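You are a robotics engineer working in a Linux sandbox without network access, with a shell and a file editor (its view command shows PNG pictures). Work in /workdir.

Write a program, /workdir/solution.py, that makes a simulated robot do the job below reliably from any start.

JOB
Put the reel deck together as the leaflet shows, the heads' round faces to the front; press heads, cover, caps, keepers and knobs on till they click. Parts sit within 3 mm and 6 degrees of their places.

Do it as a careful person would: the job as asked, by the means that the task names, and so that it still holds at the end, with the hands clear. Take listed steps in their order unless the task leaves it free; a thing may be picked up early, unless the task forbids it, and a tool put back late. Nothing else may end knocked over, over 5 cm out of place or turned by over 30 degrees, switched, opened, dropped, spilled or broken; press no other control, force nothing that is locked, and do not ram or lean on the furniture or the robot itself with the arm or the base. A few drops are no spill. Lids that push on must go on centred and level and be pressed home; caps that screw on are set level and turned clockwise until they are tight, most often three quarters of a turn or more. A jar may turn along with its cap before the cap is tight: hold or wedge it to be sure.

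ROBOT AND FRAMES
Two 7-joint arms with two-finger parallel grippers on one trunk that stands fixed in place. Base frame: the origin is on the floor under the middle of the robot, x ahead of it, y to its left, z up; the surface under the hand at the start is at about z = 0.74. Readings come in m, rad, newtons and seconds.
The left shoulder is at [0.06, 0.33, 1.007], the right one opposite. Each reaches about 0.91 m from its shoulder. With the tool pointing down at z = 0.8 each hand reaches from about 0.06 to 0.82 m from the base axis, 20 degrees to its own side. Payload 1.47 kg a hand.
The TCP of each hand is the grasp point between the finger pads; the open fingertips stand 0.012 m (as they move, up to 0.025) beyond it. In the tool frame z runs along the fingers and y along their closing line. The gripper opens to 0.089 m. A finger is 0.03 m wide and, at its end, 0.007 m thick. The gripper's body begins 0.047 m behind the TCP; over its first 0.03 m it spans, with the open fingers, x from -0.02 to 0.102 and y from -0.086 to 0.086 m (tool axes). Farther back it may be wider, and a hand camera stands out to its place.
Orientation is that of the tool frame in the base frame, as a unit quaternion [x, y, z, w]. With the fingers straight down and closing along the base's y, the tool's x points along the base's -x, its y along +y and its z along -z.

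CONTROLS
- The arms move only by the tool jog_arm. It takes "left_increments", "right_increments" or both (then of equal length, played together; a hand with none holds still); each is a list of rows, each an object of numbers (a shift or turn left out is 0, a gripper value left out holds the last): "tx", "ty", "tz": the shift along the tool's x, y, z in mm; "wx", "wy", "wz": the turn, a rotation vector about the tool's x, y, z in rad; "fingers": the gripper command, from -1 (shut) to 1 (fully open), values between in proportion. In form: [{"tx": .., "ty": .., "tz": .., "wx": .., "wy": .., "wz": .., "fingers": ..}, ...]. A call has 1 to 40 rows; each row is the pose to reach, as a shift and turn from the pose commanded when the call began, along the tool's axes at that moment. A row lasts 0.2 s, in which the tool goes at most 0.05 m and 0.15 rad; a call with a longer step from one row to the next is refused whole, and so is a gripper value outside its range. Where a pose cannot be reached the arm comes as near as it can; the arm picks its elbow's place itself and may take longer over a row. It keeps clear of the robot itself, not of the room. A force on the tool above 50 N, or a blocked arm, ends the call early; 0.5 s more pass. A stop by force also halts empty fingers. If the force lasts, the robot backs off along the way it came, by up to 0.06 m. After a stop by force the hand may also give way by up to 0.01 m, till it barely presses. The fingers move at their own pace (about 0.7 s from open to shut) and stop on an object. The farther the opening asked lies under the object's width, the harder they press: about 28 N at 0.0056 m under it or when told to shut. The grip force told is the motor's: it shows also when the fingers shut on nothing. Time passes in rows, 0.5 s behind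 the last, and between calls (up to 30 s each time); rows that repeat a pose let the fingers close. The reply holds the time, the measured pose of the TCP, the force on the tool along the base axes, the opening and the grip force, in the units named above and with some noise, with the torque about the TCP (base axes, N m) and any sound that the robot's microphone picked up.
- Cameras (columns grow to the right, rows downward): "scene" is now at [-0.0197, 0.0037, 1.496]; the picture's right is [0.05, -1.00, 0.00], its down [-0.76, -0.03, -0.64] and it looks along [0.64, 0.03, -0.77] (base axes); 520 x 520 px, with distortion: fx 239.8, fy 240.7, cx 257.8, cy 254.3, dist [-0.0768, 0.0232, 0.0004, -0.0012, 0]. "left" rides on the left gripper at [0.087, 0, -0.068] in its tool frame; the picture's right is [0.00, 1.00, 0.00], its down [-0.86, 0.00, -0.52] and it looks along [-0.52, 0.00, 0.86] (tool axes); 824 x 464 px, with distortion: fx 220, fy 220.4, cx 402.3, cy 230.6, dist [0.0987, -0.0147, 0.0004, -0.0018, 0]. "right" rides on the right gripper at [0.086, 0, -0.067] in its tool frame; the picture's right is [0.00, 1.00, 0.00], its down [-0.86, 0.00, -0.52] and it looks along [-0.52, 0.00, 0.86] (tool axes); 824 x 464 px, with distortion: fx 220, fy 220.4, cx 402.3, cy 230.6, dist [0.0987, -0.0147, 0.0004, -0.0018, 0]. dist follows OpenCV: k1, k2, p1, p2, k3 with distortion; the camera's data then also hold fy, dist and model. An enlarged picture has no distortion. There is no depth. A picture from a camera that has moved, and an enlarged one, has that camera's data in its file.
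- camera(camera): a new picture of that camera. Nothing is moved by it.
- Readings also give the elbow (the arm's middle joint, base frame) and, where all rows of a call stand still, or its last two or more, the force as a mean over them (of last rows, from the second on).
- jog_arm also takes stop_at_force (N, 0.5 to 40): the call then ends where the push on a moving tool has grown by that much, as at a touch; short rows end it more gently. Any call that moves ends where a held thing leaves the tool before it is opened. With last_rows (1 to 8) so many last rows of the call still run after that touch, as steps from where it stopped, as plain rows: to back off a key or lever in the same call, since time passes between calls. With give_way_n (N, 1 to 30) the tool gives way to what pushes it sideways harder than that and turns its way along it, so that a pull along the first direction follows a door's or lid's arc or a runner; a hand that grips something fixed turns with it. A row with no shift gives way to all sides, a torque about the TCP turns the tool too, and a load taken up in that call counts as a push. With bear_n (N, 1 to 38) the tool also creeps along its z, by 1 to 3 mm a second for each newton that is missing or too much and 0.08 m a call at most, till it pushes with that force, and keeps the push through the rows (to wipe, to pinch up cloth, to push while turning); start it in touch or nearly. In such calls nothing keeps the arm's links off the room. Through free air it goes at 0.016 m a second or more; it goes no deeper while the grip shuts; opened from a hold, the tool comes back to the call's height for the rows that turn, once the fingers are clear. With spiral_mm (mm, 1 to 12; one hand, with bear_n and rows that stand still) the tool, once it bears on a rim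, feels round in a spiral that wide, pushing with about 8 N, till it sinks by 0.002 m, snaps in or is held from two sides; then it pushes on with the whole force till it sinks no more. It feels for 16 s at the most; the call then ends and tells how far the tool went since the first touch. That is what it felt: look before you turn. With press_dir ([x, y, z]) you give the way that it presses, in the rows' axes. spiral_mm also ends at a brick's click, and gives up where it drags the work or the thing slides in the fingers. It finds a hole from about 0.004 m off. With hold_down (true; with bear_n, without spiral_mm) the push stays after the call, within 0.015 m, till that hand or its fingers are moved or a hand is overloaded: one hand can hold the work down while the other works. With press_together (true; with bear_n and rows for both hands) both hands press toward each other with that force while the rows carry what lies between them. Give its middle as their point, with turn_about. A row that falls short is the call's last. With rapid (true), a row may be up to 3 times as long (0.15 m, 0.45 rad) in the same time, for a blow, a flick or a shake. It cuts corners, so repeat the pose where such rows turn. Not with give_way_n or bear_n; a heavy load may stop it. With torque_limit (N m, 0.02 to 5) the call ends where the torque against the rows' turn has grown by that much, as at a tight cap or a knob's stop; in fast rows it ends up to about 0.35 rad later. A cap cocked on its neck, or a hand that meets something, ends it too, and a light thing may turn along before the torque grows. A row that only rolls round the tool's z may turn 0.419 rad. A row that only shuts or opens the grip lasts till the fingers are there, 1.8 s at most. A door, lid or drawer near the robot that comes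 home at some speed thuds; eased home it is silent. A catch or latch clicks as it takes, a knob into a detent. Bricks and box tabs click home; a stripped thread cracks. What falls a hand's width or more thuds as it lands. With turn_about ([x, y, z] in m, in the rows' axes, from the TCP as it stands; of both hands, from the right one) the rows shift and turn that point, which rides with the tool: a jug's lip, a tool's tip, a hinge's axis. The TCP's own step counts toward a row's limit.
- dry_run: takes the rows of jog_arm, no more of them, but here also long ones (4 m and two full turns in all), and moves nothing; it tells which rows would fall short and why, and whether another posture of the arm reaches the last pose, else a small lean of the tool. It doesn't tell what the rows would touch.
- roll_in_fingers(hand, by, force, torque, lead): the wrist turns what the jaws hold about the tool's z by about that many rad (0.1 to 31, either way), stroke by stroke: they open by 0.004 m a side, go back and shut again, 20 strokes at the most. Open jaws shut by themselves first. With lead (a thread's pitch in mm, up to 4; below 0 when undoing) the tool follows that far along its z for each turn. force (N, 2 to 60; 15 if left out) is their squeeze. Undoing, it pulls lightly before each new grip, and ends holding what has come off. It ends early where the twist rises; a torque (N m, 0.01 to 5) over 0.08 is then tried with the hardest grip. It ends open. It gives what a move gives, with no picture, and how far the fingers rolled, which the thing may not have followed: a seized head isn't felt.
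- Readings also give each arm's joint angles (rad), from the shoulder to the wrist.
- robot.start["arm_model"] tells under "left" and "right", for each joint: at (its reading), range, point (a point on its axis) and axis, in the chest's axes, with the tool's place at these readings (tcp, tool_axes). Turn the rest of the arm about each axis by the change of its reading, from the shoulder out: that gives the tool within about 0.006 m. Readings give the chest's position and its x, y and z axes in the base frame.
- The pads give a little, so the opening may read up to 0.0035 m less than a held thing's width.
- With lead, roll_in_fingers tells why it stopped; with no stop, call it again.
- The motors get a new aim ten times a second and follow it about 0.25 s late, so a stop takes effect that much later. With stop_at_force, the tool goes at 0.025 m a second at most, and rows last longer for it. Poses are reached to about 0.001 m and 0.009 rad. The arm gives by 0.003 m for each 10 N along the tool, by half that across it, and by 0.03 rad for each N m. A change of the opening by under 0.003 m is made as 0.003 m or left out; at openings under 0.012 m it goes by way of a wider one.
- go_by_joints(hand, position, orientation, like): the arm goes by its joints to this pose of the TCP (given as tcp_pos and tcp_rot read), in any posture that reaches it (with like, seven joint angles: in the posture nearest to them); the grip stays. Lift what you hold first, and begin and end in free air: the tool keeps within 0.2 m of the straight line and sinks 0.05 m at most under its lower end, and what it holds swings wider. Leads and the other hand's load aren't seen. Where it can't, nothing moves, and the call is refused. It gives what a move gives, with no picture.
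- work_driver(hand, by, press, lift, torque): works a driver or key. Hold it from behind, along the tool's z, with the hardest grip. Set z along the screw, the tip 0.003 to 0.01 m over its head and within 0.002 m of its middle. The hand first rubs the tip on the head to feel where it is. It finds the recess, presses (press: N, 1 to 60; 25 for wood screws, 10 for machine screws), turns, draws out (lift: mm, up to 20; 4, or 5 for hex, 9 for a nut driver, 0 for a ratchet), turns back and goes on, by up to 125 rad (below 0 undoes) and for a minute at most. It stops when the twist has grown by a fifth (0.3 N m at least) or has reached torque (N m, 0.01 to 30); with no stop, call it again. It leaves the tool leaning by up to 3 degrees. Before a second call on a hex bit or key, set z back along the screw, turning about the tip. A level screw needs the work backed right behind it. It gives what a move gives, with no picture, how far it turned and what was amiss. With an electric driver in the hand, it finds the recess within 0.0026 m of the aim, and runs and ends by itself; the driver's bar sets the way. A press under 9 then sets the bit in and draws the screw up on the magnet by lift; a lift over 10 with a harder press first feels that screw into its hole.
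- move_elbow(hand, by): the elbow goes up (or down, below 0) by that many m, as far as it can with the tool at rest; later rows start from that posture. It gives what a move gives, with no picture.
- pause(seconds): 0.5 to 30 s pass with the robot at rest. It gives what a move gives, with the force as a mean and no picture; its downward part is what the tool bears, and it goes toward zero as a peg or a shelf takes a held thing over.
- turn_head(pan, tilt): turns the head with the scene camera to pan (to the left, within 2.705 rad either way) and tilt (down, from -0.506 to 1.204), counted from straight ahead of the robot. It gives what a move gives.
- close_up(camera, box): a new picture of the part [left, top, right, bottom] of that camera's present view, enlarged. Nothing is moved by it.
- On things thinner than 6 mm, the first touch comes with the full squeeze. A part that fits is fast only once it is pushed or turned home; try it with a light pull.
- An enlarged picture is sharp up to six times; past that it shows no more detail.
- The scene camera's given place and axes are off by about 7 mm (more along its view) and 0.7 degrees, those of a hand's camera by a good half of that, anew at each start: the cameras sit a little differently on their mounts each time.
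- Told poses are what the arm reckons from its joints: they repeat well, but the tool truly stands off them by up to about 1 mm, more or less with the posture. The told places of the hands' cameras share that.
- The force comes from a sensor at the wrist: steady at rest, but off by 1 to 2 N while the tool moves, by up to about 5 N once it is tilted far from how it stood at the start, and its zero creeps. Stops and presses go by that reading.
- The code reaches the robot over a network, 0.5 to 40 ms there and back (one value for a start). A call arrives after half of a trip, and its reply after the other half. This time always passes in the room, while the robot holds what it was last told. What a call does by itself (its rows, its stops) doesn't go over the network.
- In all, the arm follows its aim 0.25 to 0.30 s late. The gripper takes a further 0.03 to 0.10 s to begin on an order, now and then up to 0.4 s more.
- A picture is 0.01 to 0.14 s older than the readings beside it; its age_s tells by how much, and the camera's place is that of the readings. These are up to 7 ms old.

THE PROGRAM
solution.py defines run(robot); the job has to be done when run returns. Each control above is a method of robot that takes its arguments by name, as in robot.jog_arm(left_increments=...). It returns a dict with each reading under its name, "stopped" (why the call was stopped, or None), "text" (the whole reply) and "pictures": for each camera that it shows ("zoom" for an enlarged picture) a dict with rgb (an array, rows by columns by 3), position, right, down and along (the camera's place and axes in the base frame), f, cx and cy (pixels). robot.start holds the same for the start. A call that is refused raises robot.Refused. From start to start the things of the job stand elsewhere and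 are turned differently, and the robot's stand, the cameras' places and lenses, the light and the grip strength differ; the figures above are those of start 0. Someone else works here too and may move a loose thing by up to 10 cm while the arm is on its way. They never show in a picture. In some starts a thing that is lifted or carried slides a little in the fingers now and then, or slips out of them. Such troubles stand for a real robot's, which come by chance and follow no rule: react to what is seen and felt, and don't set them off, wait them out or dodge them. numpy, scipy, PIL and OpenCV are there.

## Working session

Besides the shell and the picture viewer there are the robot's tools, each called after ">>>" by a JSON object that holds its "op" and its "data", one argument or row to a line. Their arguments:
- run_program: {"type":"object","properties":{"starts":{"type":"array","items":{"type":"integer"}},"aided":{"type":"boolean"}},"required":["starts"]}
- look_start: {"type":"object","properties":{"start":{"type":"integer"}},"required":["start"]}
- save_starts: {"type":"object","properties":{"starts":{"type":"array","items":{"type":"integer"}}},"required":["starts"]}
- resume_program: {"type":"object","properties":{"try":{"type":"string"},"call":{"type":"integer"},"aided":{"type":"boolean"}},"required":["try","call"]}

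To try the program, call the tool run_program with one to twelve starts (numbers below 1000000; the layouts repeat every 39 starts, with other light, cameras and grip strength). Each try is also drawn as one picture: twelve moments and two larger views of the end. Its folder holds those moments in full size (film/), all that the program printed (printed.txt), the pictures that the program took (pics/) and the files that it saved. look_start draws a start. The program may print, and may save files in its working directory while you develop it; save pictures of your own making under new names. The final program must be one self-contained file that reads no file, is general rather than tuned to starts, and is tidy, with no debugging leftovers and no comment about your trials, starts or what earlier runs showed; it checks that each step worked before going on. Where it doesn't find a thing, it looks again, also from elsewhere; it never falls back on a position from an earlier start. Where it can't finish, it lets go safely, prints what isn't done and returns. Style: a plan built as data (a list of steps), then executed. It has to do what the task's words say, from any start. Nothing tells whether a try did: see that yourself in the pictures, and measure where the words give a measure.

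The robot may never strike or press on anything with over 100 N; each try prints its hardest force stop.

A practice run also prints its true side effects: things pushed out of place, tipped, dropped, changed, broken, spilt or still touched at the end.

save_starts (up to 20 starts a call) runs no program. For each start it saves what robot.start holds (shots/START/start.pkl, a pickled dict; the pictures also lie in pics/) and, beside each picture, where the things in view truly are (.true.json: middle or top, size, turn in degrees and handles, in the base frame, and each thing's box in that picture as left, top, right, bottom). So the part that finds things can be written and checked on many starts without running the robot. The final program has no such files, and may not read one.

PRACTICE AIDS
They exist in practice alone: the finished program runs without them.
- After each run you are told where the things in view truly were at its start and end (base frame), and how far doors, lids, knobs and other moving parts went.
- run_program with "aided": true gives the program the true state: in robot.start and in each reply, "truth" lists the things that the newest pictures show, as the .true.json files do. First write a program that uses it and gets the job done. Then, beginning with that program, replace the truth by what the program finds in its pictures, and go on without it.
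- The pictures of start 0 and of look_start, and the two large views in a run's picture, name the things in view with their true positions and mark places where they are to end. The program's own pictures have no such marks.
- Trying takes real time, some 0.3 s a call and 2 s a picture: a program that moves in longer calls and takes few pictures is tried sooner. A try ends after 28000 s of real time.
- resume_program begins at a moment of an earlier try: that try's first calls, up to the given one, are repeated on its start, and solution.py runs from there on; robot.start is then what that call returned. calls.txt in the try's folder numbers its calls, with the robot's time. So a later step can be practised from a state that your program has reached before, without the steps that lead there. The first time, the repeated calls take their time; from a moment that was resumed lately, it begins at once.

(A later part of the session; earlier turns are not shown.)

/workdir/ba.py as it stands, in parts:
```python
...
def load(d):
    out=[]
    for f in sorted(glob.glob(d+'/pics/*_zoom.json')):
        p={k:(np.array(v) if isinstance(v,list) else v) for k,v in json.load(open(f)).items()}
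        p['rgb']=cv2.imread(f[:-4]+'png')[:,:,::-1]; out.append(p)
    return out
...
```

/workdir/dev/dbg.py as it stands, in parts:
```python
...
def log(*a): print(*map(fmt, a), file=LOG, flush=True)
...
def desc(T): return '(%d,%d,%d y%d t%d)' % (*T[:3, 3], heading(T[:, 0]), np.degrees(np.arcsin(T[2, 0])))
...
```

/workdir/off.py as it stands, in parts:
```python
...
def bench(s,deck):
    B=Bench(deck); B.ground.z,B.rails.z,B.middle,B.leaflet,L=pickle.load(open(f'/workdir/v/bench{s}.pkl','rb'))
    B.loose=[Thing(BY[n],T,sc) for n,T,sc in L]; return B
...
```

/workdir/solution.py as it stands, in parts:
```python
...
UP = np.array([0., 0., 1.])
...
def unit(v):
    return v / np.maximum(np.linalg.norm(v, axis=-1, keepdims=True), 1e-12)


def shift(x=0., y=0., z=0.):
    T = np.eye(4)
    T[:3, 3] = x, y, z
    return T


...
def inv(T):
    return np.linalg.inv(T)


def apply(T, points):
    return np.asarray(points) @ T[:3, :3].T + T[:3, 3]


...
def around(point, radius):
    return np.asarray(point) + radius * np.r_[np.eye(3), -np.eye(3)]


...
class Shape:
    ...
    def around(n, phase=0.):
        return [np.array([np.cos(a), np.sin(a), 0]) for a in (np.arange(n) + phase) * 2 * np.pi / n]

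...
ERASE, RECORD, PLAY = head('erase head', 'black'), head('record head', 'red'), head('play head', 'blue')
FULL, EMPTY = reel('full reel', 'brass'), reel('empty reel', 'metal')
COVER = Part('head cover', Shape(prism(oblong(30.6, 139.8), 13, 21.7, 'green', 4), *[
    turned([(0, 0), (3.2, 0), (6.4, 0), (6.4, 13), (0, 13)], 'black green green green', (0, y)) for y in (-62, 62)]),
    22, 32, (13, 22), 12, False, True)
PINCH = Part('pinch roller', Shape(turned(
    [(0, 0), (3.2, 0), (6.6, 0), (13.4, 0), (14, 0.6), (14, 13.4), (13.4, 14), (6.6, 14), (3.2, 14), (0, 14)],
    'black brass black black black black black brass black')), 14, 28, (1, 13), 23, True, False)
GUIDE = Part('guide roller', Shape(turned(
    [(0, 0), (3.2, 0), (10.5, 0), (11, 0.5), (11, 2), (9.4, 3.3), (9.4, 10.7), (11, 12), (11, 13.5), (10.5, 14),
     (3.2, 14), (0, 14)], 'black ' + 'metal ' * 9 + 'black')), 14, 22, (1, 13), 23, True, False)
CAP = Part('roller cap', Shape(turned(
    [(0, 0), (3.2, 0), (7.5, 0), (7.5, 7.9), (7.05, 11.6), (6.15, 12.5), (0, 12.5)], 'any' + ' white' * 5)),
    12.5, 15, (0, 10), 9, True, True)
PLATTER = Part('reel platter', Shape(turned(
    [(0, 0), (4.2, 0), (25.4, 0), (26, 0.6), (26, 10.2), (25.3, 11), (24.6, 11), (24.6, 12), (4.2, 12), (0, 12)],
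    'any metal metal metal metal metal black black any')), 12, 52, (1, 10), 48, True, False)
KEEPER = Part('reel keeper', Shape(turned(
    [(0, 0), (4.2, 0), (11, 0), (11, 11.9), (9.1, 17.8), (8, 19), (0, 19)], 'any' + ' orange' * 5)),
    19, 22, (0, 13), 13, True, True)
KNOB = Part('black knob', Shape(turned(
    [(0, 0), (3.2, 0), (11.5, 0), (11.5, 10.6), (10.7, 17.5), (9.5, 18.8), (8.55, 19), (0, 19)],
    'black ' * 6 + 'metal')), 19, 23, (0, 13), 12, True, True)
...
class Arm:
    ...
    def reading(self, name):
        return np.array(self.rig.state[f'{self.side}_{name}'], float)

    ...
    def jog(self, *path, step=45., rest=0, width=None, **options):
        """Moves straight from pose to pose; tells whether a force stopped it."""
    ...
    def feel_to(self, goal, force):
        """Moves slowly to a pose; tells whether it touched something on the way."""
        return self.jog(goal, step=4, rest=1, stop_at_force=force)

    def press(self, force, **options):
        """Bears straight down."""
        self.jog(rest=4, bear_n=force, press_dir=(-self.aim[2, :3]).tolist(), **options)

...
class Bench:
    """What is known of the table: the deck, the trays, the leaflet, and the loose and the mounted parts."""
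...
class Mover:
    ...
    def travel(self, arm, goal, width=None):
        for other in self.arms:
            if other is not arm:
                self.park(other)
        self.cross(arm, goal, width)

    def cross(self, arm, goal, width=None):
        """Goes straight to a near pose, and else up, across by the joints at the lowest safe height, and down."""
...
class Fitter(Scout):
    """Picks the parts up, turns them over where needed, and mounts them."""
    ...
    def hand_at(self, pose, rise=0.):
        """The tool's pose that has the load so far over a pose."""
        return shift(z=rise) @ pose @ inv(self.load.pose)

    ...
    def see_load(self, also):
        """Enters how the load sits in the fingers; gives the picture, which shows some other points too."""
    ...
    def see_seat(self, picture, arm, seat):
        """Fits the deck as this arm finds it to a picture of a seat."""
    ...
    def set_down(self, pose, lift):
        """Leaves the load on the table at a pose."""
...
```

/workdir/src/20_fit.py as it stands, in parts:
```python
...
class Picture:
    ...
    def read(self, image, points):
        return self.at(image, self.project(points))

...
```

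```bash
cd /workdir; cat > seg.py <<'E'
import sys,re
# seg.py run step [maxlines]
L=open(f'runs/{sys.argv[1]}/log.txt').read().split('=====')[int(sys.argv[2])].split('\n'); n=int(sys.argv[3]) if len(sys.argv)>3 else 60; k=int(sys.argv[4]) if len(sys.argv)>4 else 0
out=[]
for l in L:
    if l.startswith('      ') or 'pic scene' in l: continue
    l=re.sub(r' q \[.*?\]','',l); l=l.replace(', ',',').replace('   #','#').replace('the commanded pose is now the measured one','')
    out.append(l[:230])
print('\n'.join(out[k:k+n]))
E
python seg.py 013_start0 18 50; grep -h -E '^(=====|foot|load|seat)' runs/013_start*/log.txt | awk '/=====/{n=$2" "$3; c=0} /^load/{t=$0; sub(/.*TRUE/,"",t); l=$2} /^seat/{s=$2$3$4" "$5} /^foot/{c++; if(c==2) print n, l, "seat",s, $0}' | sed 's/, /,/g' | grep -E 'head |knob|keeper' | cut -c1-120
```

```text
 black knob (-89,-124,3.2) cpu 405
#666 1058.8 jog l  [502.3,139.5,865.5] F [0.3,0.5,-0.4] w28.8 
#667 1061.0 go_ l  [423.1,401.0,865.7] F [0.3,0.2,-0.7] w28.8 
#668 1061.9 jog l  [422.4,402.0,851.0] F [0.2,0.1,-0.5] w28.8 
#669 1063.5 jog l  [422.0,402.9,851.7] F [0.3,0.3,-0.6] w28.8 
#670 pic left
guesses 0.89/3 0.88/2 0.60/25 0.59/25 0.57/26 0.57/27
#671 1065.3 jog l  [433.7,449.2,858.4] F [0.3,0.4,-0.1] w28.8 
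#672 1066.0 jog l  [433.8,449.2,858.4] F [0.3,0.4,0.0] w28.8 
#673 pic left
study 0.86 1.24 [435.99,452.21,758.21] [-0.53,-0.25,-0.29] [] TRUE[0.0,-0.2,-0.2] t0
plan left (435,452,775 y25 t0) -> (501,-108,825 y60 t0) hold [0.0,0.0,26.94] lift 0.00 cost 0.74 True
#674 1068.4 jog l  [433.7,449.2,858.4] F [0.4,0.4,0.1] w28.8 
#675 1069.9 go_ l  [436.6,452.0,826.1] F [0.2,0.4,0.0] w28.8 
#676 1070.9 jog l  [436.0,452.0,810.9] F [0.5,0.5,-0.1] w28.8 
#677 1071.7 jog l  [435.9,452.0,811.0] F [0.5,0.4,-0.1] w28.8 
#678 pic left
hover 0.81 0.26 [-0.04,0.14,0.1] [0.0,0.0,0.41]
#679 1072.7 jog l  [436.3,452.1,796.4] F [0.4,0.5,0.0] w28.8 
#680 1074.6 jog l stop_a=5 [436.3,452.0,775.6] F [0.4,0.5,-0.1] w28.8 
at grasp [0.34,-0.35,-0.34]
#681 1075.6 jog l  [436.4,452.0,775.7] F [0.5,0.6,-0.2] w22.9 
#682 1076.5 jog l  [435.7,452.9,795.6] F [0.3,0.6,-0.6] w22.3 
#683 1077.8 jog l  [435.1,452.0,885.4] F [0.4,0.5,-0.2] w22.3 
#684 1080.4 go_ l  [500.9,-108.8,886.3] F [0.6,0.6,-0.2] w22.3 
#685 1081.5 jog l  [500.9,-108.8,848.3] F [0.5,0.3,-0.2] w22.3 
#686 1082.2 jog l  [500.7,-108.8,848.2] F [0.6,0.3,-0.1] w22.3 
#687 pic left
load 0.68[0.6,-0.3,-0.0]0 0.55[1.1,-0.3,-0.4]0 0.44[-5.3,-0.0,4.7]6 0.52[-1.7,-0.1,1.9]-1 0.48[-0.1,-0.2,0.7]11  TRUE[-0.1,0.9,0.5] t1
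seat [-0.01,0.14,-0.03] 0.50
#688 1083.4 jog l  [500.9,-108.8,840.2] F [0.4,0.4,-0.2] w22.3 
#689 1084.7 jog l stop_a=6 [501.5,-109.4,836.8] F [0.1,0.6,0.7] w22.3 stopped in row 4 (left hand): the force on the tool changed by as much as was asked; the commanded pose now li
foot [0.85,-0.09,12.53]
#690 1101.8 jog l bear_n=10 spiral=2.5 [502.2,-106.3,833.2] F [-0.5,-0.6,6.0] w22.3 the left tool went since the first touch: [0.0006,0.0032,-0.0033]
foot [1.55,3.01,8.93]
#691 1102.9 jog l stop_a=6 [501.8,-105.3,833.2] F [-0.1,0.2,1.3] w22.3 stopped in row 3 (left hand): the force on the tool changed by as much as was asked; the commanded pose now li
foot [1.15,4.01,8.93]
#692 1104.5 jog l bear_n=23 [504.5,-102.0,823.9] F [-1.4,6.9,13.4] w22.3 
#693 1106.3 jog l  [504.4,-101.8,823.7] F [0.3,0.3,0.1] w28.8 
#694 1107.2 jog l  [501.8,-103.9,846.7] F [0.3,0.3,-0.2] w28.8 
#695 1108.0 jog l  [501.7,-103.7,846.5] F [0.5,0.2,-0.3] w28.8 
#696 pic left
seat [-0.12,0.05,-0.03] 0.57
proud -1.73 0.33 0.31 10 TRUE[8.6,10.7,-1.1] t90
SETBACK the black knob is not on its seat
#697 1109.1 jog l  [501.6,-104.3,883.5] F [0.4,0.2,-0.3] w28.8 
#698 1112.7 go_ l  [299.6,550.2,1050.0] F [0.4,0.2,-0.2] w28.8 
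#700 1115.4 tur r  [300.0,-549.9,1049.8] F [-1.0,0.0,-1.2] w28.1 
#703 1118.2 tur r  [300.0,-549.9,1049.8] F [-1.2,-0.2,-1.1] w28.1 
#706 1121.1 tur r  [300.0,-549.9,1049.8] F [-1.1,-0.1,-1.1] w28.1 
erase head 0.75[1.1,seat [-0.84,0.66,-0.08] 0.74 foot [-0.47,-2.24,1.64]
record head 0.42[-0.2,seat [-0.2,-0.39,0.12] 0.72 foot [0.1,0.6,5.43]
play head 0.79[0.5,seat [0.64,0.44,-0.14] 0.79 foot [0.8,-0.33,3.4]
head cover 0.88[-0.3,seat [0.41,-0.22,0.17] 0.55 foot [0.75,0.34,-0.3]
reel keeper 0.75[0.6,seat [-0.01,-0.21,-0.16] 0.63 foot [1.18,0.6,1.78]
reel keeper 0.70[0.4,seat [0.26,0.14,-0.1] 0.39 foot [0.41,-0.0,1.15]
black knob 0.73[0.5,seat [0.17,-0.64,0.06] 0.60 foot [0.07,1.39,1.81]
black knob 0.68[0.6,seat [-0.01,0.14,-0.03] 0.50 foot [1.55,3.01,8.93]
erase head 0.77[0.9,seat [0.07,-0.08,0.07] 0.74 foot [-1.31,-1.92,2.3]
record head 0.72[0.9,seat [0.15,0.08,0.23] 0.73 foot [-1.74,-1.65,3.63]
play head 0.85[0.4,seat [-0.05,0.03,-0.09] 0.67 foot [-1.25,-0.87,-0.36]
head cover 0.77[0.2,seat [-0.28,0.2,0.23] 0.62 foot [0.15,-0.45,-0.99]
reel keeper 0.73[1.1,seat [0.01,-0.01,0.0] 0.59 foot [1.2,-0.28,2.1]
reel keeper 0.69[1.0,seat [0.25,0.8,-0.03] 0.89 foot [0.12,0.38,1.57]
black knob 0.77[0.6,seat [0.54,0.02,-0.04] 0.37 foot [2.12,-0.28,1.28]
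black knob 0.70[1.5,seat [-0.38,0.17,-0.04] 0.55 foot [0.6,-4.11,1.53]
erase head 0.75[-0.2,seat [-0.02,-0.37,0.02] 0.79 foot [-1.71,-3.25,4.74]
record head 0.67[0.9,seat [0.19,0.22,0.16] 0.75 foot [-0.02,-1.19,5.52]
play head 0.83[0.5,seat [0.03,0.03,-0.11] 0.66 foot [-1.53,-1.15,3.33]
head cover 0.82[-0.5,seat [0.54,0.03,-0.25] 0.54 foot [0.54,-0.32,0.55]
reel keeper 0.70[0.1,seat [-0.46,0.09,-0.02] 0.80 foot [1.02,-0.14,2.07]
reel keeper 0.85[-0.2,seat [-0.04,0.28,-0.01] 0.85 foot [-0.28,-0.38,1.29]
black knob 0.77[-0.7,seat [-0.03,-0.92,-0.05] 0.35 foot [0.03,-0.41,0.39]
black knob 0.69[1.4,seat [0.18,0.63,0.1] 0.28 foot [-0.54,0.63,6.94]
erase head 0.73[-1.5,seat [-0.16,0.17,0.06] 0.74 foot [-2.03,-1.92,4.24]
record head 0.63[0.2,seat [0.11,-0.15,-0.1] 0.72 foot [-1.39,0.01,4.07]
play head 0.79[-0.2,seat [-0.16,-0.22,-0.05] 0.67 foot [-0.61,0.66,2.81]
head cover 0.82[-0.2,seat [0.12,0.55,0.32] 0.63 foot [-1.51,-1.63,-1.04]
```

```bash
cd /workdir; cat > dev/e7.py <<'E'

PLAN = [PLAN[k] for k in (2, 4, 5, 10, 14, 16)]
OUT = open('out.txt', 'w')
_insert = Fitter.insert
def insert(self, step):
    arm, entry = self.move.arm, step.entry - step.seat[2]
    spot = inv(self.bench.deck) @ self.move.end
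    hand = lambda rise: self.hand_at(arm.deck @ spot, rise)
    self.travel(arm, hand(entry + 12))
    picture = self.see_load(around(apply(arm.deck, step.seat), 45)); self.see_seat(picture, arm, step.seat)
    ex = unit(hand(0)[:3, 0] * [1, 1, 0]); ey = np.cross(ex, UP); F = np.array([ex, ey, UP])
    print('==', step.part.name, arm.side, desc(hand(0)), file=OUT)
    def say(tag): print(tag, ' '.join('%.1f' % v for v in F @ (arm.pose - hand(entry))[:3, 3]), ' F', ' '.join('%.0f' % v for v in F @ arm.reading('force')), end=' | ', file=OUT, flush=True)
    for name, e in (('x', ex), ('y', ey)):
        for d in np.arange(-2.1, 2.2, 0.7):
            o = shift(*d * e)
            arm.jog(shift(z=entry + 3 - (arm.aim - hand(0))[2, 3]) @ arm.aim, o @ hand(entry + 3))
            arm.feel_to(o @ hand(entry - 3), 6); say('%s%.1f:' % (name, d))
        print(file=OUT)
    if step.part in (PINCH, GUIDE, KNOB, PLATTER):
        for o in (1.8 * ex, -1.8 * ex, 1.8 * ey, -1.8 * ey):
            arm.jog(shift(z=entry + 3 - (arm.aim - hand(0))[2, 3]) @ arm.aim, shift(*o) @ hand(entry + 3))
            arm.feel_to(shift(*o) @ hand(entry - 3), 4); say('touch')
            arm.press(8, give_way_n=1.5); say('give')
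            print(file=OUT)
    arm.jog(shift(z=entry + 3 - (arm.aim - hand(0))[2, 3]) @ arm.aim, hand(entry + 12))
    if step.part is KEEPER:
        self.set_down(self.move.start, 0.5); self.bench.done.append(step); raise Skip
    return _insert(self, step)
class Skip(Exception): pass
Fitter.insert = insert
Fitter.standing_proud = lambda *a: 0
_co = Fitter.carry_out
def co(self, step):
    with suppress(Skip): _co(self, step)
Fitter.carry_out = co
_sv = Bench.survey
ALL = [ERASE, RECORD, PLAY, COVER, PINCH, GUIDE, GUIDE, CAP, CAP, CAP, PLATTER, PLATTER, FULL, EMPTY, KEEPER, KEEPER, KNOB, KNOB]
Bench.survey = lambda self, p, c, w: _sv(self, p, c, ALL)
E
cat src/[0-9]*.py dev/dbg.py dev/e7.py > solution.py
```

```text
(no output)
```

>>> {"op": "run_program", "data": {
  "starts": [0,1,3],
  "aided": true
}}

```text
start 0: the program ran to its end; ended at 517 s after 422 calls; force stops 0; side effects: none; picture: runs/014_start0/film.png
truly, at the start (base frame, m): reel deck middle [0.591, 0.015, 0.792], turned -90.0 degrees; reel platter middle [0.656, 0.218, 0.755], turned -180.0 degrees; full reel middle [0.645, 0.369, 0.76], turned -92.0 degrees; guide roller middle [0.487, 0.416, 0.756], turned -67.0 degrees; reel platter middle [0.686, -0.222, 0.755], turned -90.0 degrees; empty reel middle [0.652, -0.357, 0.76], turned -90.0 degrees; guide roller middle [0.639, 0.458, 0.752], turned 14.0 degrees; pinch roller middle [0.478, 0.231, 0.756], turned -172.0 degrees; reel keeper middle [0.591, 0.27, 0.758], turned -86.0 degrees; black knob middle [0.514, 0.295, 0.758], turned 144.0 degrees; reel keeper middle [0.57, -0.187, 0.758], turned 86.0 degrees; black knob middle [0.436, 0.452, 0.758], turned -9.0 degrees; roller cap middle [0.499, 0.332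, 0.755], turned -12.0 degrees; roller cap middle [0.526, 0.383, 0.755], turned -85.0 degrees; roller cap middle [0.524, 0.449, 0.755], turned -3.0 degrees; erase head middle [0.534, -0.384, 0.758], turned -173.0 degrees
truly, at the end (base frame, m): reel deck middle [0.591, 0.015, 0.792], turned -90.0 degrees; reel platter middle [0.633, 0.09, 0.803], turned -62.0 degrees; full reel middle [0.645, 0.369, 0.76], turned -92.0 degrees; guide roller middle [0.547, 0.139, 0.814], turned -95.0 degrees; reel platter middle [0.686, -0.222, 0.755], turned -90.0 degrees; empty reel middle [0.652, -0.357, 0.76], turned -90.0 degrees; guide roller middle [0.639, 0.458, 0.752], turned 14.0 degrees; pinch roller middle [0.507, -0.072, 0.814], turned 170.0 degrees; reel keeper middle [0.59, 0.269, 0.758], turned -86.0 degrees; black knob middle [0.502, 0.14, 0.807], turned 138.0 degrees; reel keeper middle [0.57, -0.187, 0.758], turned 86.0 degrees; black knob middle [0.436, 0.452, 0.758], turned -9.0 degrees; roller cap middle [0.499, 0.332, 0.755], turned -12.0 degrees; roller cap middle [0.526, 0.383, 0.755], turned -85.0 degrees; roller cap middle [0.524, 0.449, 0.755], turned -3.0 degrees; erase head middle [0.537, -0.383, 0.758], turned -173.0 degrees
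The reel deck is put together.

start 1: the program ran to its end; ended at 606 s after 448 calls; force stops 0; side effects: none; picture: runs/014_start1/film.png
truly, at the start (base frame, m): reel deck middle [0.609, 0.109, 0.792], turned -95.0 degrees; reel platter middle [0.813, 0.348, 0.746], turned 160.0 degrees; full reel middle [0.65, 0.465, 0.76], turned -90.0 degrees; guide roller middle [0.55, 0.537, 0.756], turned -166.0 degrees; reel platter middle [0.693, -0.111, 0.755], turned -45.0 degrees; empty reel middle [0.65, -0.265, 0.76], turned -90.0 degrees; guide roller middle [0.46, 0.516, 0.756], turned 96.0 degrees; pinch roller middle [0.581, 0.369, 0.756], turned -133.0 degrees; reel keeper middle [0.495, 0.445, 0.758], turned -159.0 degrees; black knob middle [0.505, 0.557, 0.754], turned -27.0 degrees; reel keeper middle [0.412, -0.173, 0.758], turned 28.0 degrees; black knob middle [0.548, 0.481, 0.758], turned -145.0 degrees; roller cap middle [0.502, 0.325, 0.755], turned -145.0 degrees; roller cap middle [0.539, 0.431, 0.755], turned 171.0 degrees; roller cap middle [0.44, 0.324, 0.755], turned 66.0 degrees; erase head middle [0.53, -0.245, 0.765], turned -90.0 degrees
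truly, at the end (base frame, m): reel deck middle [0.609, 0.109, 0.792], turned -95.0 degrees; reel platter middle [0.657, 0.179, 0.803], turned -61.0 degrees; full reel middle [0.65, 0.465, 0.76], turned -90.0 degrees; guide roller middle [0.575, 0.236, 0.814], turned -37.0 degrees; reel platter middle [0.693, -0.111, 0.755], turned -45.0 degrees; empty reel middle [0.65, -0.265, 0.76], turned -90.0 degrees; guide roller middle [0.46, 0.516, 0.756], turned 96.0 degrees; pinch roller middle [0.518, 0.028, 0.814], turned 26.0 degrees; reel keeper middle [0.495, 0.446, 0.758], turned -157.0 degrees; black knob middle [0.505, 0.557, 0.754], turned -27.0 degrees; reel keeper middle [0.412, -0.173, 0.758], turned 28.0 degrees; black knob middle [0.53, 0.24, 0.807], turned -42.0 degrees; roller cap middle [0.502, 0.325, 0.755], turned -145.0 degrees; roller cap middle [0.539, 0.431, 0.755], turned 171.0 degrees; roller cap middle [0.44, 0.324, 0.755], turned 66.0 degrees; erase head middle [0.53, -0.245, 0.765], turned -90.0 degrees
The reel deck is put together.

start 3: the program ran to its end; ended at 592 s after 452 calls; force stops 0; side effects: none; picture: runs/014_start3/film.png
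truly, at the start (base frame, m): reel deck middle [0.702, -0.114, 0.792], turned -92.0 degrees; reel platter middle [0.771, 0.106, 0.755], turned 154.0 degrees; full reel middle [0.771, 0.253, 0.76], turned -51.0 degrees; guide roller middle [0.603, 0.112, 0.756], turned -61.0 degrees; reel platter middle [0.781, -0.33, 0.755], turned -88.0 degrees; empty reel middle [0.75, -0.467, 0.76], turned -88.0 degrees; guide roller middle [0.591, 0.205, 0.756], turned -23.0 degrees; pinch roller middle [0.545, 0.171, 0.756], turned -105.0 degrees; reel keeper middle [0.568, 0.263, 0.758], turned -134.0 degrees; black knob middle [0.63, 0.399, 0.749], turned -117.0 degrees; reel keeper middle [0.655, -0.438, 0.758], turned 177.0 degrees; black knob middle [0.654, 0.192, 0.758], turned -175.0 degrees; roller cap middle [0.594, 0.307, 0.755], turned 28.0 degrees; roller cap middle [0.599, 0.17, 0.755], turned -6.0 degrees; roller cap middle [0.631, 0.325, 0.755], turned 18.0 degrees; erase head middle [0.635, -0.509, 0.758], turned -168.0 degrees
truly, at the end (base frame, m): reel deck middle [0.702, -0.114, 0.792], turned -92.0 degrees; reel platter middle [0.747, -0.04, 0.803], turned 141.0 degrees; full reel middle [0.771, 0.253, 0.76], turned -51.0 degrees; guide roller middle [0.662, 0.012, 0.814], turned 83.0 degrees; reel platter middle [0.781, -0.33, 0.755], turned -88.0 degrees; empty reel middle [0.75, -0.467, 0.76], turned -88.0 degrees; guide roller middle [0.591, 0.205, 0.756], turned -23.0 degrees; pinch roller middle [0.615, -0.198, 0.814], turned -62.0 degrees; reel keeper middle [0.569, 0.263, 0.758], turned -133.0 degrees; black knob middle [0.63, 0.399, 0.749], turned -117.0 degrees; reel keeper middle [0.655, -0.438, 0.758], turned 177.0 degrees; black knob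 middle [0.617, 0.014, 0.807], turned -156.0 degrees; roller cap middle [0.594, 0.307, 0.755], turned 28.0 degrees; roller cap middle [0.599, 0.17, 0.755], turned -6.0 degrees; roller cap middle [0.631, 0.325, 0.755], turned 18.0 degrees; erase head middle [0.633, -0.509, 0.758], turned -168.0 degrees
The reel deck is put together.
```

```bash
cd /workdir; python - <<'E'
import re
for s in (0,1,3):
    for l in open(f'runs/014_start{s}/out.txt'):
        l=l.strip()
        if l.startswith('=='): print(s,l); continue
        it=[x.split() for x in l.split('|') if x.strip()]
        if l[0] in 'xy':
            k=1 if l[0]=='x' else 2
            print('  ',l[0],'  '.join('%4s:%4s'%(a[k],a[3]) for a in it))
        else: print('    ',' '.join(it[0][:4]),'->',' '.join(it[1][1:]))
E
```

```text
0 == play head right (532,-19,832 y90 t0)
   x -2.4:-0.5  -0.2:-1.2  -0.9:-1.1  -0.1:-1.4   1.2:-1.4   1.7:-0.9   2.4:-0.4
   y -1.5:-0.5   0.2:-0.9   0.4:-1.0   0.8:-1.4   0.6:-1.3   0.7:-1.7   2.9:-0.6
0 == pinch roller left (506,-73,834 y14 t0)
   x -1.8: 0.5  -1.8: 0.6  -0.8: 0.6   1.0:-4.3   0.0: 0.8   1.8:-3.5   1.7:-3.3
   y -2.3: 0.7  -0.7:-2.5  -0.5:-2.5  -0.3:-3.0   0.6: 0.2   0.6: 0.1   1.0: 0.5
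     touch 2.2 0.6 0.4 -> 1.9 0.3 -0.1 F -1 -2 6
     touch 0.9 -0.4 -1.9 -> 1.1 0.1 -14.1 F 3 -1 1
     touch -1.5 2.5 0.7 -> -1.5 2.5 0.7 F -0 -1 6
     touch -1.1 -1.2 0.7 -> -1.1 -1.0 0.7 F -1 -2 7
0 == guide roller left (546,137,834 y59 t0)
   x -2.0: 0.6  -0.9: 0.7  -0.9: 0.5   0.7:-3.5   1.0:-3.2   0.9:-2.8   1.7:-2.6
   y -0.7:-0.3  -0.9: 0.8  -0.6:-3.3   0.0:-3.1   1.2: 0.8   2.1: 0.7   2.8: 0.8
     touch 2.1 0.7 0.9 -> 2.3 1.6 1.0 F -1 -1 6
     touch -0.2 -0.3 -2.6 -> 0.1 0.0 -15.0 F 3 -1 0
     touch -0.3 2.1 0.7 -> -0.1 2.8 0.7 F 0 -2 8
     touch 0.3 -0.7 -0.2 -> 0.2 -0.4 -14.9 F 0 0 -0
0 == reel platter left (633,88,820 y59 t0)
   x -2.2: 1.2  -1.2: 1.1  -1.0: 1.2   0.9:-0.4   0.9:-4.2   1.4:-3.8   1.4:-2.9
   y -0.9:-0.4  -0.3: 0.9  -0.2:-2.9  -0.2:-3.1   0.7:-0.4   1.3: 0.8   3.2: 1.3
     touch 1.5 0.2 -3.0 -> 1.6 0.1 -20.1 F 0 -1 -0
     touch -1.4 -0.1 0.9 -> -1.3 0.6 0.7 F 0 -2 7
     touch -0.4 2.0 1.0 -> -0.5 2.2 1.0 F 0 -2 7
     touch 0.8 -0.8 -0.3 -> 1.1 -0.4 -12.2 F 1 2 1
0 == reel keeper left (633,88,858 y59 t0)
   x -2.3: 1.2  -1.0: 1.3   0.4:-0.2   0.6:-0.9   0.6:-0.4   1.5:-2.0   1.5:-2.4
   y -2.3: 1.3  -0.2:-1.6  -0.3:-0.6  -1.3: 1.2   0.5:-0.3   1.2: 0.4   3.0: 1.5
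0 == black knob left (502,138,824 y59 t0)
   x -1.9: 0.7  -0.8: 1.0  -0.7: 0.4   0.5: 0.2   0.7:-0.0   1.2: 0.1   2.7: 0.8
   y -1.2: 0.5  -0.5:-1.2  -1.3: 0.7   0.3: 0.4   1.4: 0.5   1.7: 0.5   2.9: 0.6
     touch 1.8 0.0 -0.1 -> 1.7 -0.1 -0.2 F -0 -1 7
     touch 0.6 -0.1 -1.5 -> 1.4 0.1 -10.4 F 1 -3 8
     touch 0.7 0.3 -2.7 -> 1.3 0.6 -10.6 F 1 -6 10
     touch 0.7 -0.6 -0.6 -> 1.0 -0.0 -10.5 F 1 -3 9
1 == play head right (548,78,832 y-95 t0)
   x -2.9: 0.3  -1.6: 0.2  -0.6: 0.3   0.4:-1.0   0.4:-0.7   1.1:-1.0   1.9:-0.7
   y -1.9: 0.2  -1.9: 0.2  -0.3:-0.8   0.1:-0.3  -0.0:-0.5   0.3:-0.3   0.3:-0.9
1 == pinch roller left (517,28,834 y10 t0)
   x -1.9: 0.8  -0.9: 0.7  -0.8: 0.6  -0.1: 0.8   1.6:-3.4   1.8:-2.4   2.7:-0.4
   y -3.2: 0.6  -1.1: 0.7  -0.2: 0.6  -0.0: 0.7   1.0: 0.8   1.0: 0.9   2.4: 0.6
     touch 1.6 0.4 -3.0 -> 2.0 0.2 -19.8 F 0 1 -0
     touch -1.8 -0.6 0.8 -> -1.8 -0.6 0.7 F -1 -0 6
     touch -0.4 1.0 0.5 -> -0.5 1.0 0.5 F -0 -0 6
     touch -1.3 -1.3 0.7 -> -1.3 -1.4 0.6 F -0 0 6
1 == guide roller left (573,236,834 y-19 t0)
   x -0.9: 0.5  -0.7: 0.6  -0.2: 0.8  -0.3: 0.8   1.7:-3.2   2.1:-3.6   2.6:-3.1
   y -1.8: 0.5  -1.4: 0.2  -1.0: 0.2   0.3:-3.7   0.2:-1.9   0.9:-2.4   0.8:-3.7
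     touch 1.8 0.2 0.6 -> 2.3 0.3 0.5 F -1 1 7
     touch -3.2 0.6 -0.1 -> -2.1 0.5 -0.1 F -0 1 7
     touch -0.7 1.4 -0.0 -> 0.7 0.3 -10.6 F 2 -1 1
     touch -0.4 -1.0 0.1 -> 0.6 0.2 -12.2 F 1 3 3
1 == reel platter left (656,177,824 y99 t29)
   x -2.0: 1.1  -1.8: 1.0   0.2:-4.4   0.7:-3.0   1.2:-2.4   1.0:-2.2   2.6: 0.9
   y -2.1: 1.1  -1.2: 0.8   0.4:-3.2   0.6:-3.1   0.8:-2.4   1.6:-0.2   1.8: 0.4
     touch 1.5 0.3 -3.1 -> 1.1 0.6 -20.0 F -1 0 -0
     touch -1.3 0.4 1.1 -> -2.1 0.7 0.3 F -1 -1 7
     touch 0.7 1.1 -5.2 -> 0.9 1.0 -19.4 F -1 -0 -0
     touch 0.5 0.0 -0.9 -> 0.7 0.4 -15.1 F -0 0 -0
1 == reel keeper left (655,180,859 y-20 t0)
   x -2.0: 0.2  -1.0:-0.1   0.3:-1.0   0.6:-1.5   1.1:-2.1   1.8:-2.5   2.0:-1.5
   y -2.1: 0.2  -1.3:-0.1  -0.3:-1.3   0.2:-1.6   0.8:-1.5   2.1: 0.1   1.6:-0.8
1 == black knob left (528,240,825 y-19 t0)
   x -1.8: 0.5  -1.4: 0.5   1.3:-0.5   0.1:-1.9   1.0:-2.7   1.4:-3.0   1.8:-3.3
   y -2.4:-1.9  -1.3:-1.7  -0.5:-1.9   0.5:-2.1   0.8:-1.8   0.4:-2.8   1.6:-2.1
     touch 1.8 -0.6 -2.5 -> 1.2 -0.0 -6.5 F 3 1 -0
     touch -2.2 -0.3 -2.1 -> -2.0 -0.3 -2.1 F -2 -0 7
     touch 0.8 1.8 -1.9 -> 1.1 1.8 -1.9 F 1 0 6
     touch -0.7 -1.6 -2.2 -> -0.1 -1.6 -2.2 F 2 0 5
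3 == play head right (641,-144,831 y87 t0)
   x -2.4:-1.1  -1.1:-0.9  -0.7:-1.0  -0.2:-0.6   1.7: 0.0   0.1:-0.5   3.4: 0.2
   y -1.8:-0.1  -1.6:-0.1   1.1:-0.9   0.3: 0.2   1.1:-1.2   2.1:-0.1   1.4:-0.7
3 == pinch roller right (617,-196,835 y12 t0)
   x -1.8:-0.4  -0.6:-0.4  -0.5:-0.7   0.5:-0.5   1.2:-0.5   1.5:-0.7   2.7:-0.5
   y -2.1:-0.7  -1.3:-0.5  -0.8:-0.8  -0.6:-0.7   1.0:-0.7   1.6:-1.1   2.2:-0.5
     touch 2.6 -0.2 -0.8 -> 2.7 -0.3 -0.8 F -2 0 8
     touch -2.4 -0.2 -0.5 -> -2.3 -0.3 -0.5 F -2 0 8
     touch -0.7 2.3 -1.2 -> -2.0 1.8 -9.0 F 2 -0 0
     touch 0.8 -2.3 -0.7 -> 0.8 -2.4 -0.8 F -2 -1 7
3 == guide roller left (662,12,835 y117 t0)
   x -1.9:-0.0  -1.5:-1.0  -0.3:-2.7  -0.3:-3.0  -0.1:-0.8   1.2:-0.2   1.6:-0.1
   y -1.3:-0.1  -1.8:-0.0  -0.2:-3.0  -0.1:-2.1   0.6:-2.2   1.7:-0.2   2.7:-0.3
     touch 1.5 0.2 -0.3 -> 0.8 0.5 -0.2 F 2 -1 8
     touch -1.4 0.5 -3.1 -> -1.1 0.1 -16.7 F 1 1 -0
     touch 0.2 2.5 -0.1 -> -0.0 2.6 -0.1 F 3 -1 8
     touch -0.1 -0.8 -0.7 -> -0.6 0.1 -13.6 F -1 3 0
3 == reel platter left (750,-41,823 y-32 t19)
   x -1.7: 0.4  -1.6: 0.3  -0.3:-0.7  -0.0:-4.0   0.8:-2.6   1.3:-0.8   2.1:-0.1
   y -1.6: 0.1  -1.5: 0.2   0.6:-6.1   0.3:-2.6   0.8:-2.4   1.1:-3.4   1.6:-0.9
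     touch 1.9 -0.1 -0.7 -> 0.9 0.6 -8.7 F 0 -1 -0
     touch -1.5 -0.2 0.0 -> -1.7 -0.3 0.0 F -1 -0 7
     touch 0.1 1.1 -5.5 -> 0.5 0.8 -21.3 F 1 -1 -1
     touch 0.2 -1.1 0.0 -> 0.1 0.3 -8.5 F 4 1 -2
3 == reel keeper left (750,-40,863 y-32 t19)
   x -1.7:-0.6  -1.3: 0.1  -0.4:-1.0  -0.3:-2.9   0.4:-1.0   1.4: 0.1   2.8:-0.1
   y -2.6: 0.1  -0.2:-0.4  -1.0: 0.3   0.1:-0.6   0.8:-4.6   1.4:-3.1   1.2:-3.4
3 == black knob left (618,15,825 y12 t0)
   x -1.3:-0.8  -1.2:-0.6  -0.1:-0.0   0.4: 0.1   0.7: 0.1   1.9:-0.0   2.0: 0.1
   y -1.5:-0.0  -1.2:-0.0  -0.3:-0.1   0.3:-0.1   1.1:-0.8   1.4:-1.1   2.4:-0.1
     touch 2.4 0.0 -0.1 -> 3.0 0.4 -0.3 F -0 -1 8
     touch -1.9 -0.6 0.1 -> -1.2 -0.1 -0.0 F -0 0 7
     touch -0.3 1.5 -1.8 -> -0.5 1.7 -10.9 F -4 -3 8
     touch -0.6 0.6 -1.8 -> -0.8 0.8 -10.9 F -3 1 6
```

```bash
cd /workdir; grep -h '^cal' runs/014_start*/log.txt; grep -h 'commanded' runs/009_start0/*.txt | grep -o 'commanded.*' | sed 's/[0-9.]\+/N/g' | sort | uniq -c | sort -rn | head -5 | cut -c1-250; python - <<'E'
import json,glob,collections
c=collections.Counter()
for f in glob.glob('/workdir/shots/*/pics/*scene.true.json'):
    d=json.load(open(f)); t=[t for t in d['things'] if t['name']=='reel deck'][0]; c[str(t['foot_top_z'])+str(t['size'])]+=1
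print(c)
E
python seg.py 013_start3 7 32 12; python seg.py 013_start1 14 8 17
```

```text
cal left [-0.58, 4.1, -2.86, 0.23, 0.57, -0.49, -1.1, 1.02, -0.56, -0.01, -0.02, -0.73] 0.43
cal right [-1.11, 2.51, -9.5, 0.17, -0.22, -0.57, -1.94, -0.19, 0.96, -0.05, 0.01, 0.63] 0.43
cal left [-0.7, 2.41, -7.09, 0.05, 0.28, 0.08, -2.78, -1.92, -0.87, 0.02, 0.1, -0.53] 0.45
cal right [-3.57, 5.55, -1.99, -0.24, 0.49, 0.25, -2.1, -0.19, 0.39, 0.01, 0.2, -0.11] 0.55
cal left [-0.35, 2.17, 1.64, 0.14, -0.18, 0.42, -1.37, 1.04, -0.21, 0.09, 0.02, 0.46] 0.53
cal right [-0.15, -1.1, -0.42, -0.12, 0.11, -0.37, -0.33, 0.13, 0.69, -0.11, 0.08, 0.43] 0.50
      7 commanded pose now lies on the row's line, as far along as the tool got
Counter({'[0.74, 0.845][0.3, 0.22, 0.105]': 26})
#245 412.3 jog l  [592.3,204.1,810.1] F [0.2,0.4,-0.1] w28.3 
#246 pic left
hover 0.84 1.12 [0.1,-0.11,-0.5] [-0.0,0.0,0.0]
#247 413.4 jog l  [592.4,204.6,795.0] F [0.5,0.0,0.0] w28.3 
#248 415.0 jog l stop_a=5 [592.5,204.3,780.7] F [0.3,0.2,0.1] w28.3 
at grasp [-0.04,0.11,0.18]
#249 415.9 jog l  [592.5,204.3,780.8] F [0.4,0.4,0.5] w21.6 
#250 416.9 jog l  [592.7,204.1,795.1] F [0.2,0.2,-0.5] w21.6 
#251 419.2 jog l  [592.8,204.1,929.4] F [0.4,0.2,-0.3] w21.6 
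#252 423.7 go_ l  [651.6,-234.2,930.2] F [0.4,0.3,-0.4] w21.6 
#253 424.9 jog l  [651.1,-233.8,873.0] F [0.4,0.7,-0.1] w21.6 
#254 425.7 jog l  [651.1,-233.8,873.4] F [0.4,0.6,-0.3] w21.6 
#255 pic left
load 0.35[-0.1,0.9,-0.1]0 0.22[-0.4,0.8,0.1]0 0.28[-0.1,0.0,9.0]0 0.27[-1.0,0.0,9.1]-6 0.26[-0.5,-0.1,9.6]5  TRUE[0.1,-0.9,0.5] t0
seat [0.1,0.55,-0.03] 0.54
#256 426.9 jog l  [652.1,-232.8,865.3] F [0.6,0.2,-0.8] w21.6 
#257 428.2 jog l stop_a=6 [652.7,-233.5,861.8] F [0.5,0.2,0.6] w21.6 stopped in row 4 (left hand): the force on the tool changed by as much as was asked; the commanded pose now li
foot [0.75,-0.29,23.35]
#258 431.4 jog l bear_n=10 spiral=2.5 [651.9,-234.8,838.7] F [-0.4,0.1,0.6] w21.6 the left tool went since the first touch: [-0.0007,-0.001,-0.023] | stopped in row 5 (left hand): it sank and bears again,or is held from two sides;
foot [-0.05,-1.59,0.25]
#259 432.4 jog l stop_a=6 [651.9,-234.8,838.7] F [-0.1,0.4,1.6] w21.6 
foot [-0.05,-1.59,0.25]
#260 433.4 jog l  [651.8,-234.6,837.8] F [0.2,0.7,0.1] w28.3 
#261 434.4 jog l  [652.0,-234.5,863.5] F [0.5,0.6,0.0] w28.3 
#262 435.2 jog l  [652.0,-234.6,863.3] F [0.5,0.4,-0.1] w28.3 
#263 pic left
seat [0.08,-0.08,-0.0] 0.61
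proud 6.99 0.49 0.27 4 TRUE[-0.2,-1.2,0.4] t0
#264 436.6 jog l  [652.0,-234.9,874.1] F [0.4,0.7,-0.1] w11.5 
#265 437.6 jog l  [652.7,-234.3,860.2] F [0.5,0.3,-0.1] w11.5 
#266 439.2 jog l bear_n=12 [653.4,-235.2,850.3] F [-2.8,4.4,10.1] w11.2 
#267 439.9 jog l  [652.3,-235.3,860.1] F [0.2,0.1,-0.2] w11.5 
at grasp [0.12,0.8,-0.3]
#410 594.2 jog r  [649.1,-263.8,787.3] F [0.3,0.3,0.0] w33.5 
#411 595.1 jog r  [648.8,-264.2,800.0] F [0.7,-0.2,-1.7] w33.5 
#412 596.8 jog r  [648.8,-264.5,905.2] F [0.6,-0.1,-1.0] w33.5 
#413 599.2 go_ r  [643.2,29.8,903.6] F [0.8,0.2,-1.6] w33.5 
#414 601.0 jog r  [642.8,31.9,896.8] F [0.7,0.3,-1.5] w33.5 
#415 601.8 jog r  [642.8,31.9,896.5] F [0.7,0.3,-1.3] w33.5 
#416 pic right
```

```bash
cd /workdir; for s in 013_start0 013_start1 013_start2 013_start3 014_start0 014_start1 014_start3; do echo $s; grep -E '^(=====|load)' runs/$s/log.txt | awk '/=====/{n=substr($2,1,5) substr($3,1,3)} /^load/{t=$0; if(t~/TRUE/){sub(/.*TRUE/,"",t); gsub(/ /,"",t); printf "%s%s ", n, t}} END{print ""}'; done; python seg.py 013_start1 14 3 20;  python seg.py 013_start1 18 14 21 | cut -c1-200; python seg.py 013_start2 7 12 12 | cut -c1-150
```

```text
013_start0
erasehea[0.8,-0.4,-1.0]t1 pinchrol[0.1,0.1,0.2]t0 guiderol[-0.4,0.1,0.0]t0 guiderol[0.1,-0.2,0.2]t0 rollecap[0.4,0.8,0.8]t0 rollecap[0.1,0.6,0.9]t0 rollecap[-1.0,1.0,0.3]t0 reelpla[0.1,-0.6,-0.5]t0 reelpla[-0.0,0.0,1.1]t0 fullree[-0.6,-0.1,0.3]t0 emptyree[0.1,0.0,0.3]t0 reelkee[-0.5,0.7,0.7]t0 reelkee[-0.2,0.2,0.6]t0 blackkno[0.1,0.7,0.4]t0 blackkno[-0.1,0.9,0.5]t1 
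013_start1
erasehea[1.5,-0.5,-1.1]t0 pinchrol[0.3,0.5,0.0]t0 guiderol[-0.1,-0.2,0.3]t0 guiderol[0.4,0.9,-0.8]t0 rollecap[0.8,0.1,0.1]t0 rollecap[-0.4,-0.1,0.1]t1 rollecap[-0.6,-0.1,0.3]t0 reelpla[0.6,1.2,-1.0]t0 reelpla[0.8,-0.2,-0.1]t0 fullree[0.5,-0.3,-0.4]t0 emptyree[0.4,-0.5,0.5]t0 emptyree[0.8,-0.3,-0.6]t0 reelkee[0.4,0.7,-0.1]t1 reelkee[0.8,-0.9,0.1]t1 blackkno[-0.1,0.6,-0.3]t0 blackkno[-0.4,-0.3,-1.1]t0 
013_start2
erasehea[0.0,-0.2,-0.1]t0 pinchrol[0.2,-0.9,0.5]t0 guiderol[1.3,-1.3,-0.2]t0 guiderol[0.7,-2.0,0.4]t2 rollecap[-0.1,-0.1,0.2]t0 rollecap[1.3,-1.3,0.2]t0 rollecap[1.1,-2.0,1.1]t1 reelpla[0.8,-1.3,0.1]t0 reelpla[-0.8,-0.4,-0.2]t0 fullree[0.7,-1.2,0.2]t0 emptyree[0.1,-0.9,0.3]t0 reelkee[-0.3,-1.3,0.2]t0 reelkee[0.4,-0.9,0.6]t1 blackkno[1.6,-1.7,-0.2]t0 blackkno[-0.2,1.4,-0.5]t1 
013_start3
erasehea[-0.4,-0.9,-1.1]t1 pinchrol[-0.6,-1.1,0.0]t0 guiderol[-0.3,-1.2,0.5]t0 guiderol[0.1,-0.9,0.5]t0 
014_start0
pinchrol[-1.1,0.3,-0.4]t0 pinchrol[-0.4,0.1,0.5]t0 guiderol[-0.5,0.3,0.4]t0 guiderol[-0.8,-0.5,0.0]t0 reelpla[-0.3,-0.2,-0.4]t0 reelpla[-0.4,0.1,0.1]t1 reelkee[-0.1,-0.3,0.0]t0 blackkno[-0.4,0.7,0.0]t1 blackkno[0.0,1.1,0.4]t2 
014_start1
pinchrol[-0.4,0.2,-0.8]t0 pinchrol[0.5,-0.2,0.0]t0 guiderol[0.3,-0.0,-0.4]t0 guiderol[0.8,0.2,-0.3]t5 reelpla[0.8,0.1,-0.0]t0 reelpla[0.4,-0.7,0.3]t3 reelkee[0.2,0.0,1.1]t1 blackkno[-0.4,0.6,-0.1]t0 blackkno[2.0,0.0,2.2]t2 
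014_start3
pinchrol[0.0,-0.9,-0.0]t0 pinchrol[0.3,-0.6,0.0]t1 guiderol[-0.6,-0.9,-0.1]t0 guiderol[-0.3,-0.6,0.1]t0 reelpla[-0.8,-1.2,0.9]t1 reelpla[-0.0,-0.8,0.0]t1 reelkee[-0.5,-0.7,-0.0]t0 blackkno[0.5,-0.9,1.0]t0 blackkno[-0.1,-0.3,0.9]t1 
#412 596.8 jog r  [648.8,-264.5,905.2] F [0.6,-0.1,-1.0] w33.5 
#413 599.2 go_ r  [643.2,29.8,903.6] F [0.8,0.2,-1.6] w33.5 
#414 601.0 jog r  [642.8,31.9,896.8] F [0.7,0.3,-1.5] w33.5 
#580 822.2 jog l  [505.3,562.8,772.2] F [0.1,-0.1,-0.3] w22.7 
#581 823.4 jog l  [505.2,562.5,799.4] F [0.1,-0.2,-0.8] w22.7 
#582 825.0 jog l  [504.6,562.5,904.5] F [-0.6,-0.1,-0.1] w22.7 
#583 827.2 go_ l  [506.7,-11.2,904.8] F [0.2,-0.2,-0.5] w22.7 
#584 828.4 jog l  [506.8,-10.6,849.6] F [0.1,-0.4,-0.6] w22.7 
#585 829.2 jog l  [506.8,-10.6,849.5] F [0.1,-0.3,-0.6] w22.7 
#586 pic left
load 0.70[1.5,0.6,0.0]0 0.58[0.8,0.6,0.7]0 0.47[-6.4,-0.0,7.6]5 0.50[-2.1,0.3,3.7]11 0.48[-6.4,-0.0,7.5]0  TRUE[-0.4,-0.3,-1.1] t0
seat [-0.38,0.17,-0.04] 0.55
#587 830.4 jog l  [504.7,-11.5,841.7] F [-0.1,-0.2,-0.6] w22.7 
#588 831.7 jog l stop_a=6 [505.6,-11.8,838.4] F [-0.1,-0.2,0.1] w22.7 stopped in row 4 (left hand): the force on the tool changed by as much as was asked; the commanded pose now li
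foot [0.8,-0.21,12.73]
#589 842.4 jog l bear_n=10 spiral=2.5 [505.4,-15.7,827.2] F [0.3,0.1,1.3] w22.7 the left tool went since the first touch: [-0.0003,-0.0036,-0.0114] | stopped in row 5 (left hand): it sank and bears ag
foot [0.6,-4.11,1.53]
#251 403.4 jog l  [554.0,316.2,810.3] F [1.3,-0.3,0.0] w27.7 
#252 pic left
hover 0.88 0.26 [0.32,0.15,0.57] [-0.0,-0.0,0.02]
#253 404.4 jog l  [554.5,316.7,794.4] F [1.2,-0.2,0.1] w27.7 
#254 406.0 jog l stop_a=5 [554.1,316.8,780.9] F [1.1,-0.5,0.0] w27.7 
at grasp [-0.22,0.27,0.5]
#255 406.9 jog l  [554.2,316.8,781.0] F [1.1,-0.2,0.2] w21.3 
#256 407.9 jog l  [554.5,316.8,794.9] F [0.7,-0.3,-0.3] w21.3 
#257 409.5 jog l  [554.2,316.2,900.0] F [1.4,-0.3,0.0] w0.0 stopped in row 4 (left hand): the held thing left the tool; 
SETBACK stopped in row 4 (left hand): the held thing left the tool; 
#258 410.6 jog l  [554.4,316.2,900.0] F [1.0,-0.1,0.2] w28.0 
#259 411.6 jog l  [554.1,316.3,926.0] F [0.6,-0.6,-0.1] w28.0 
```

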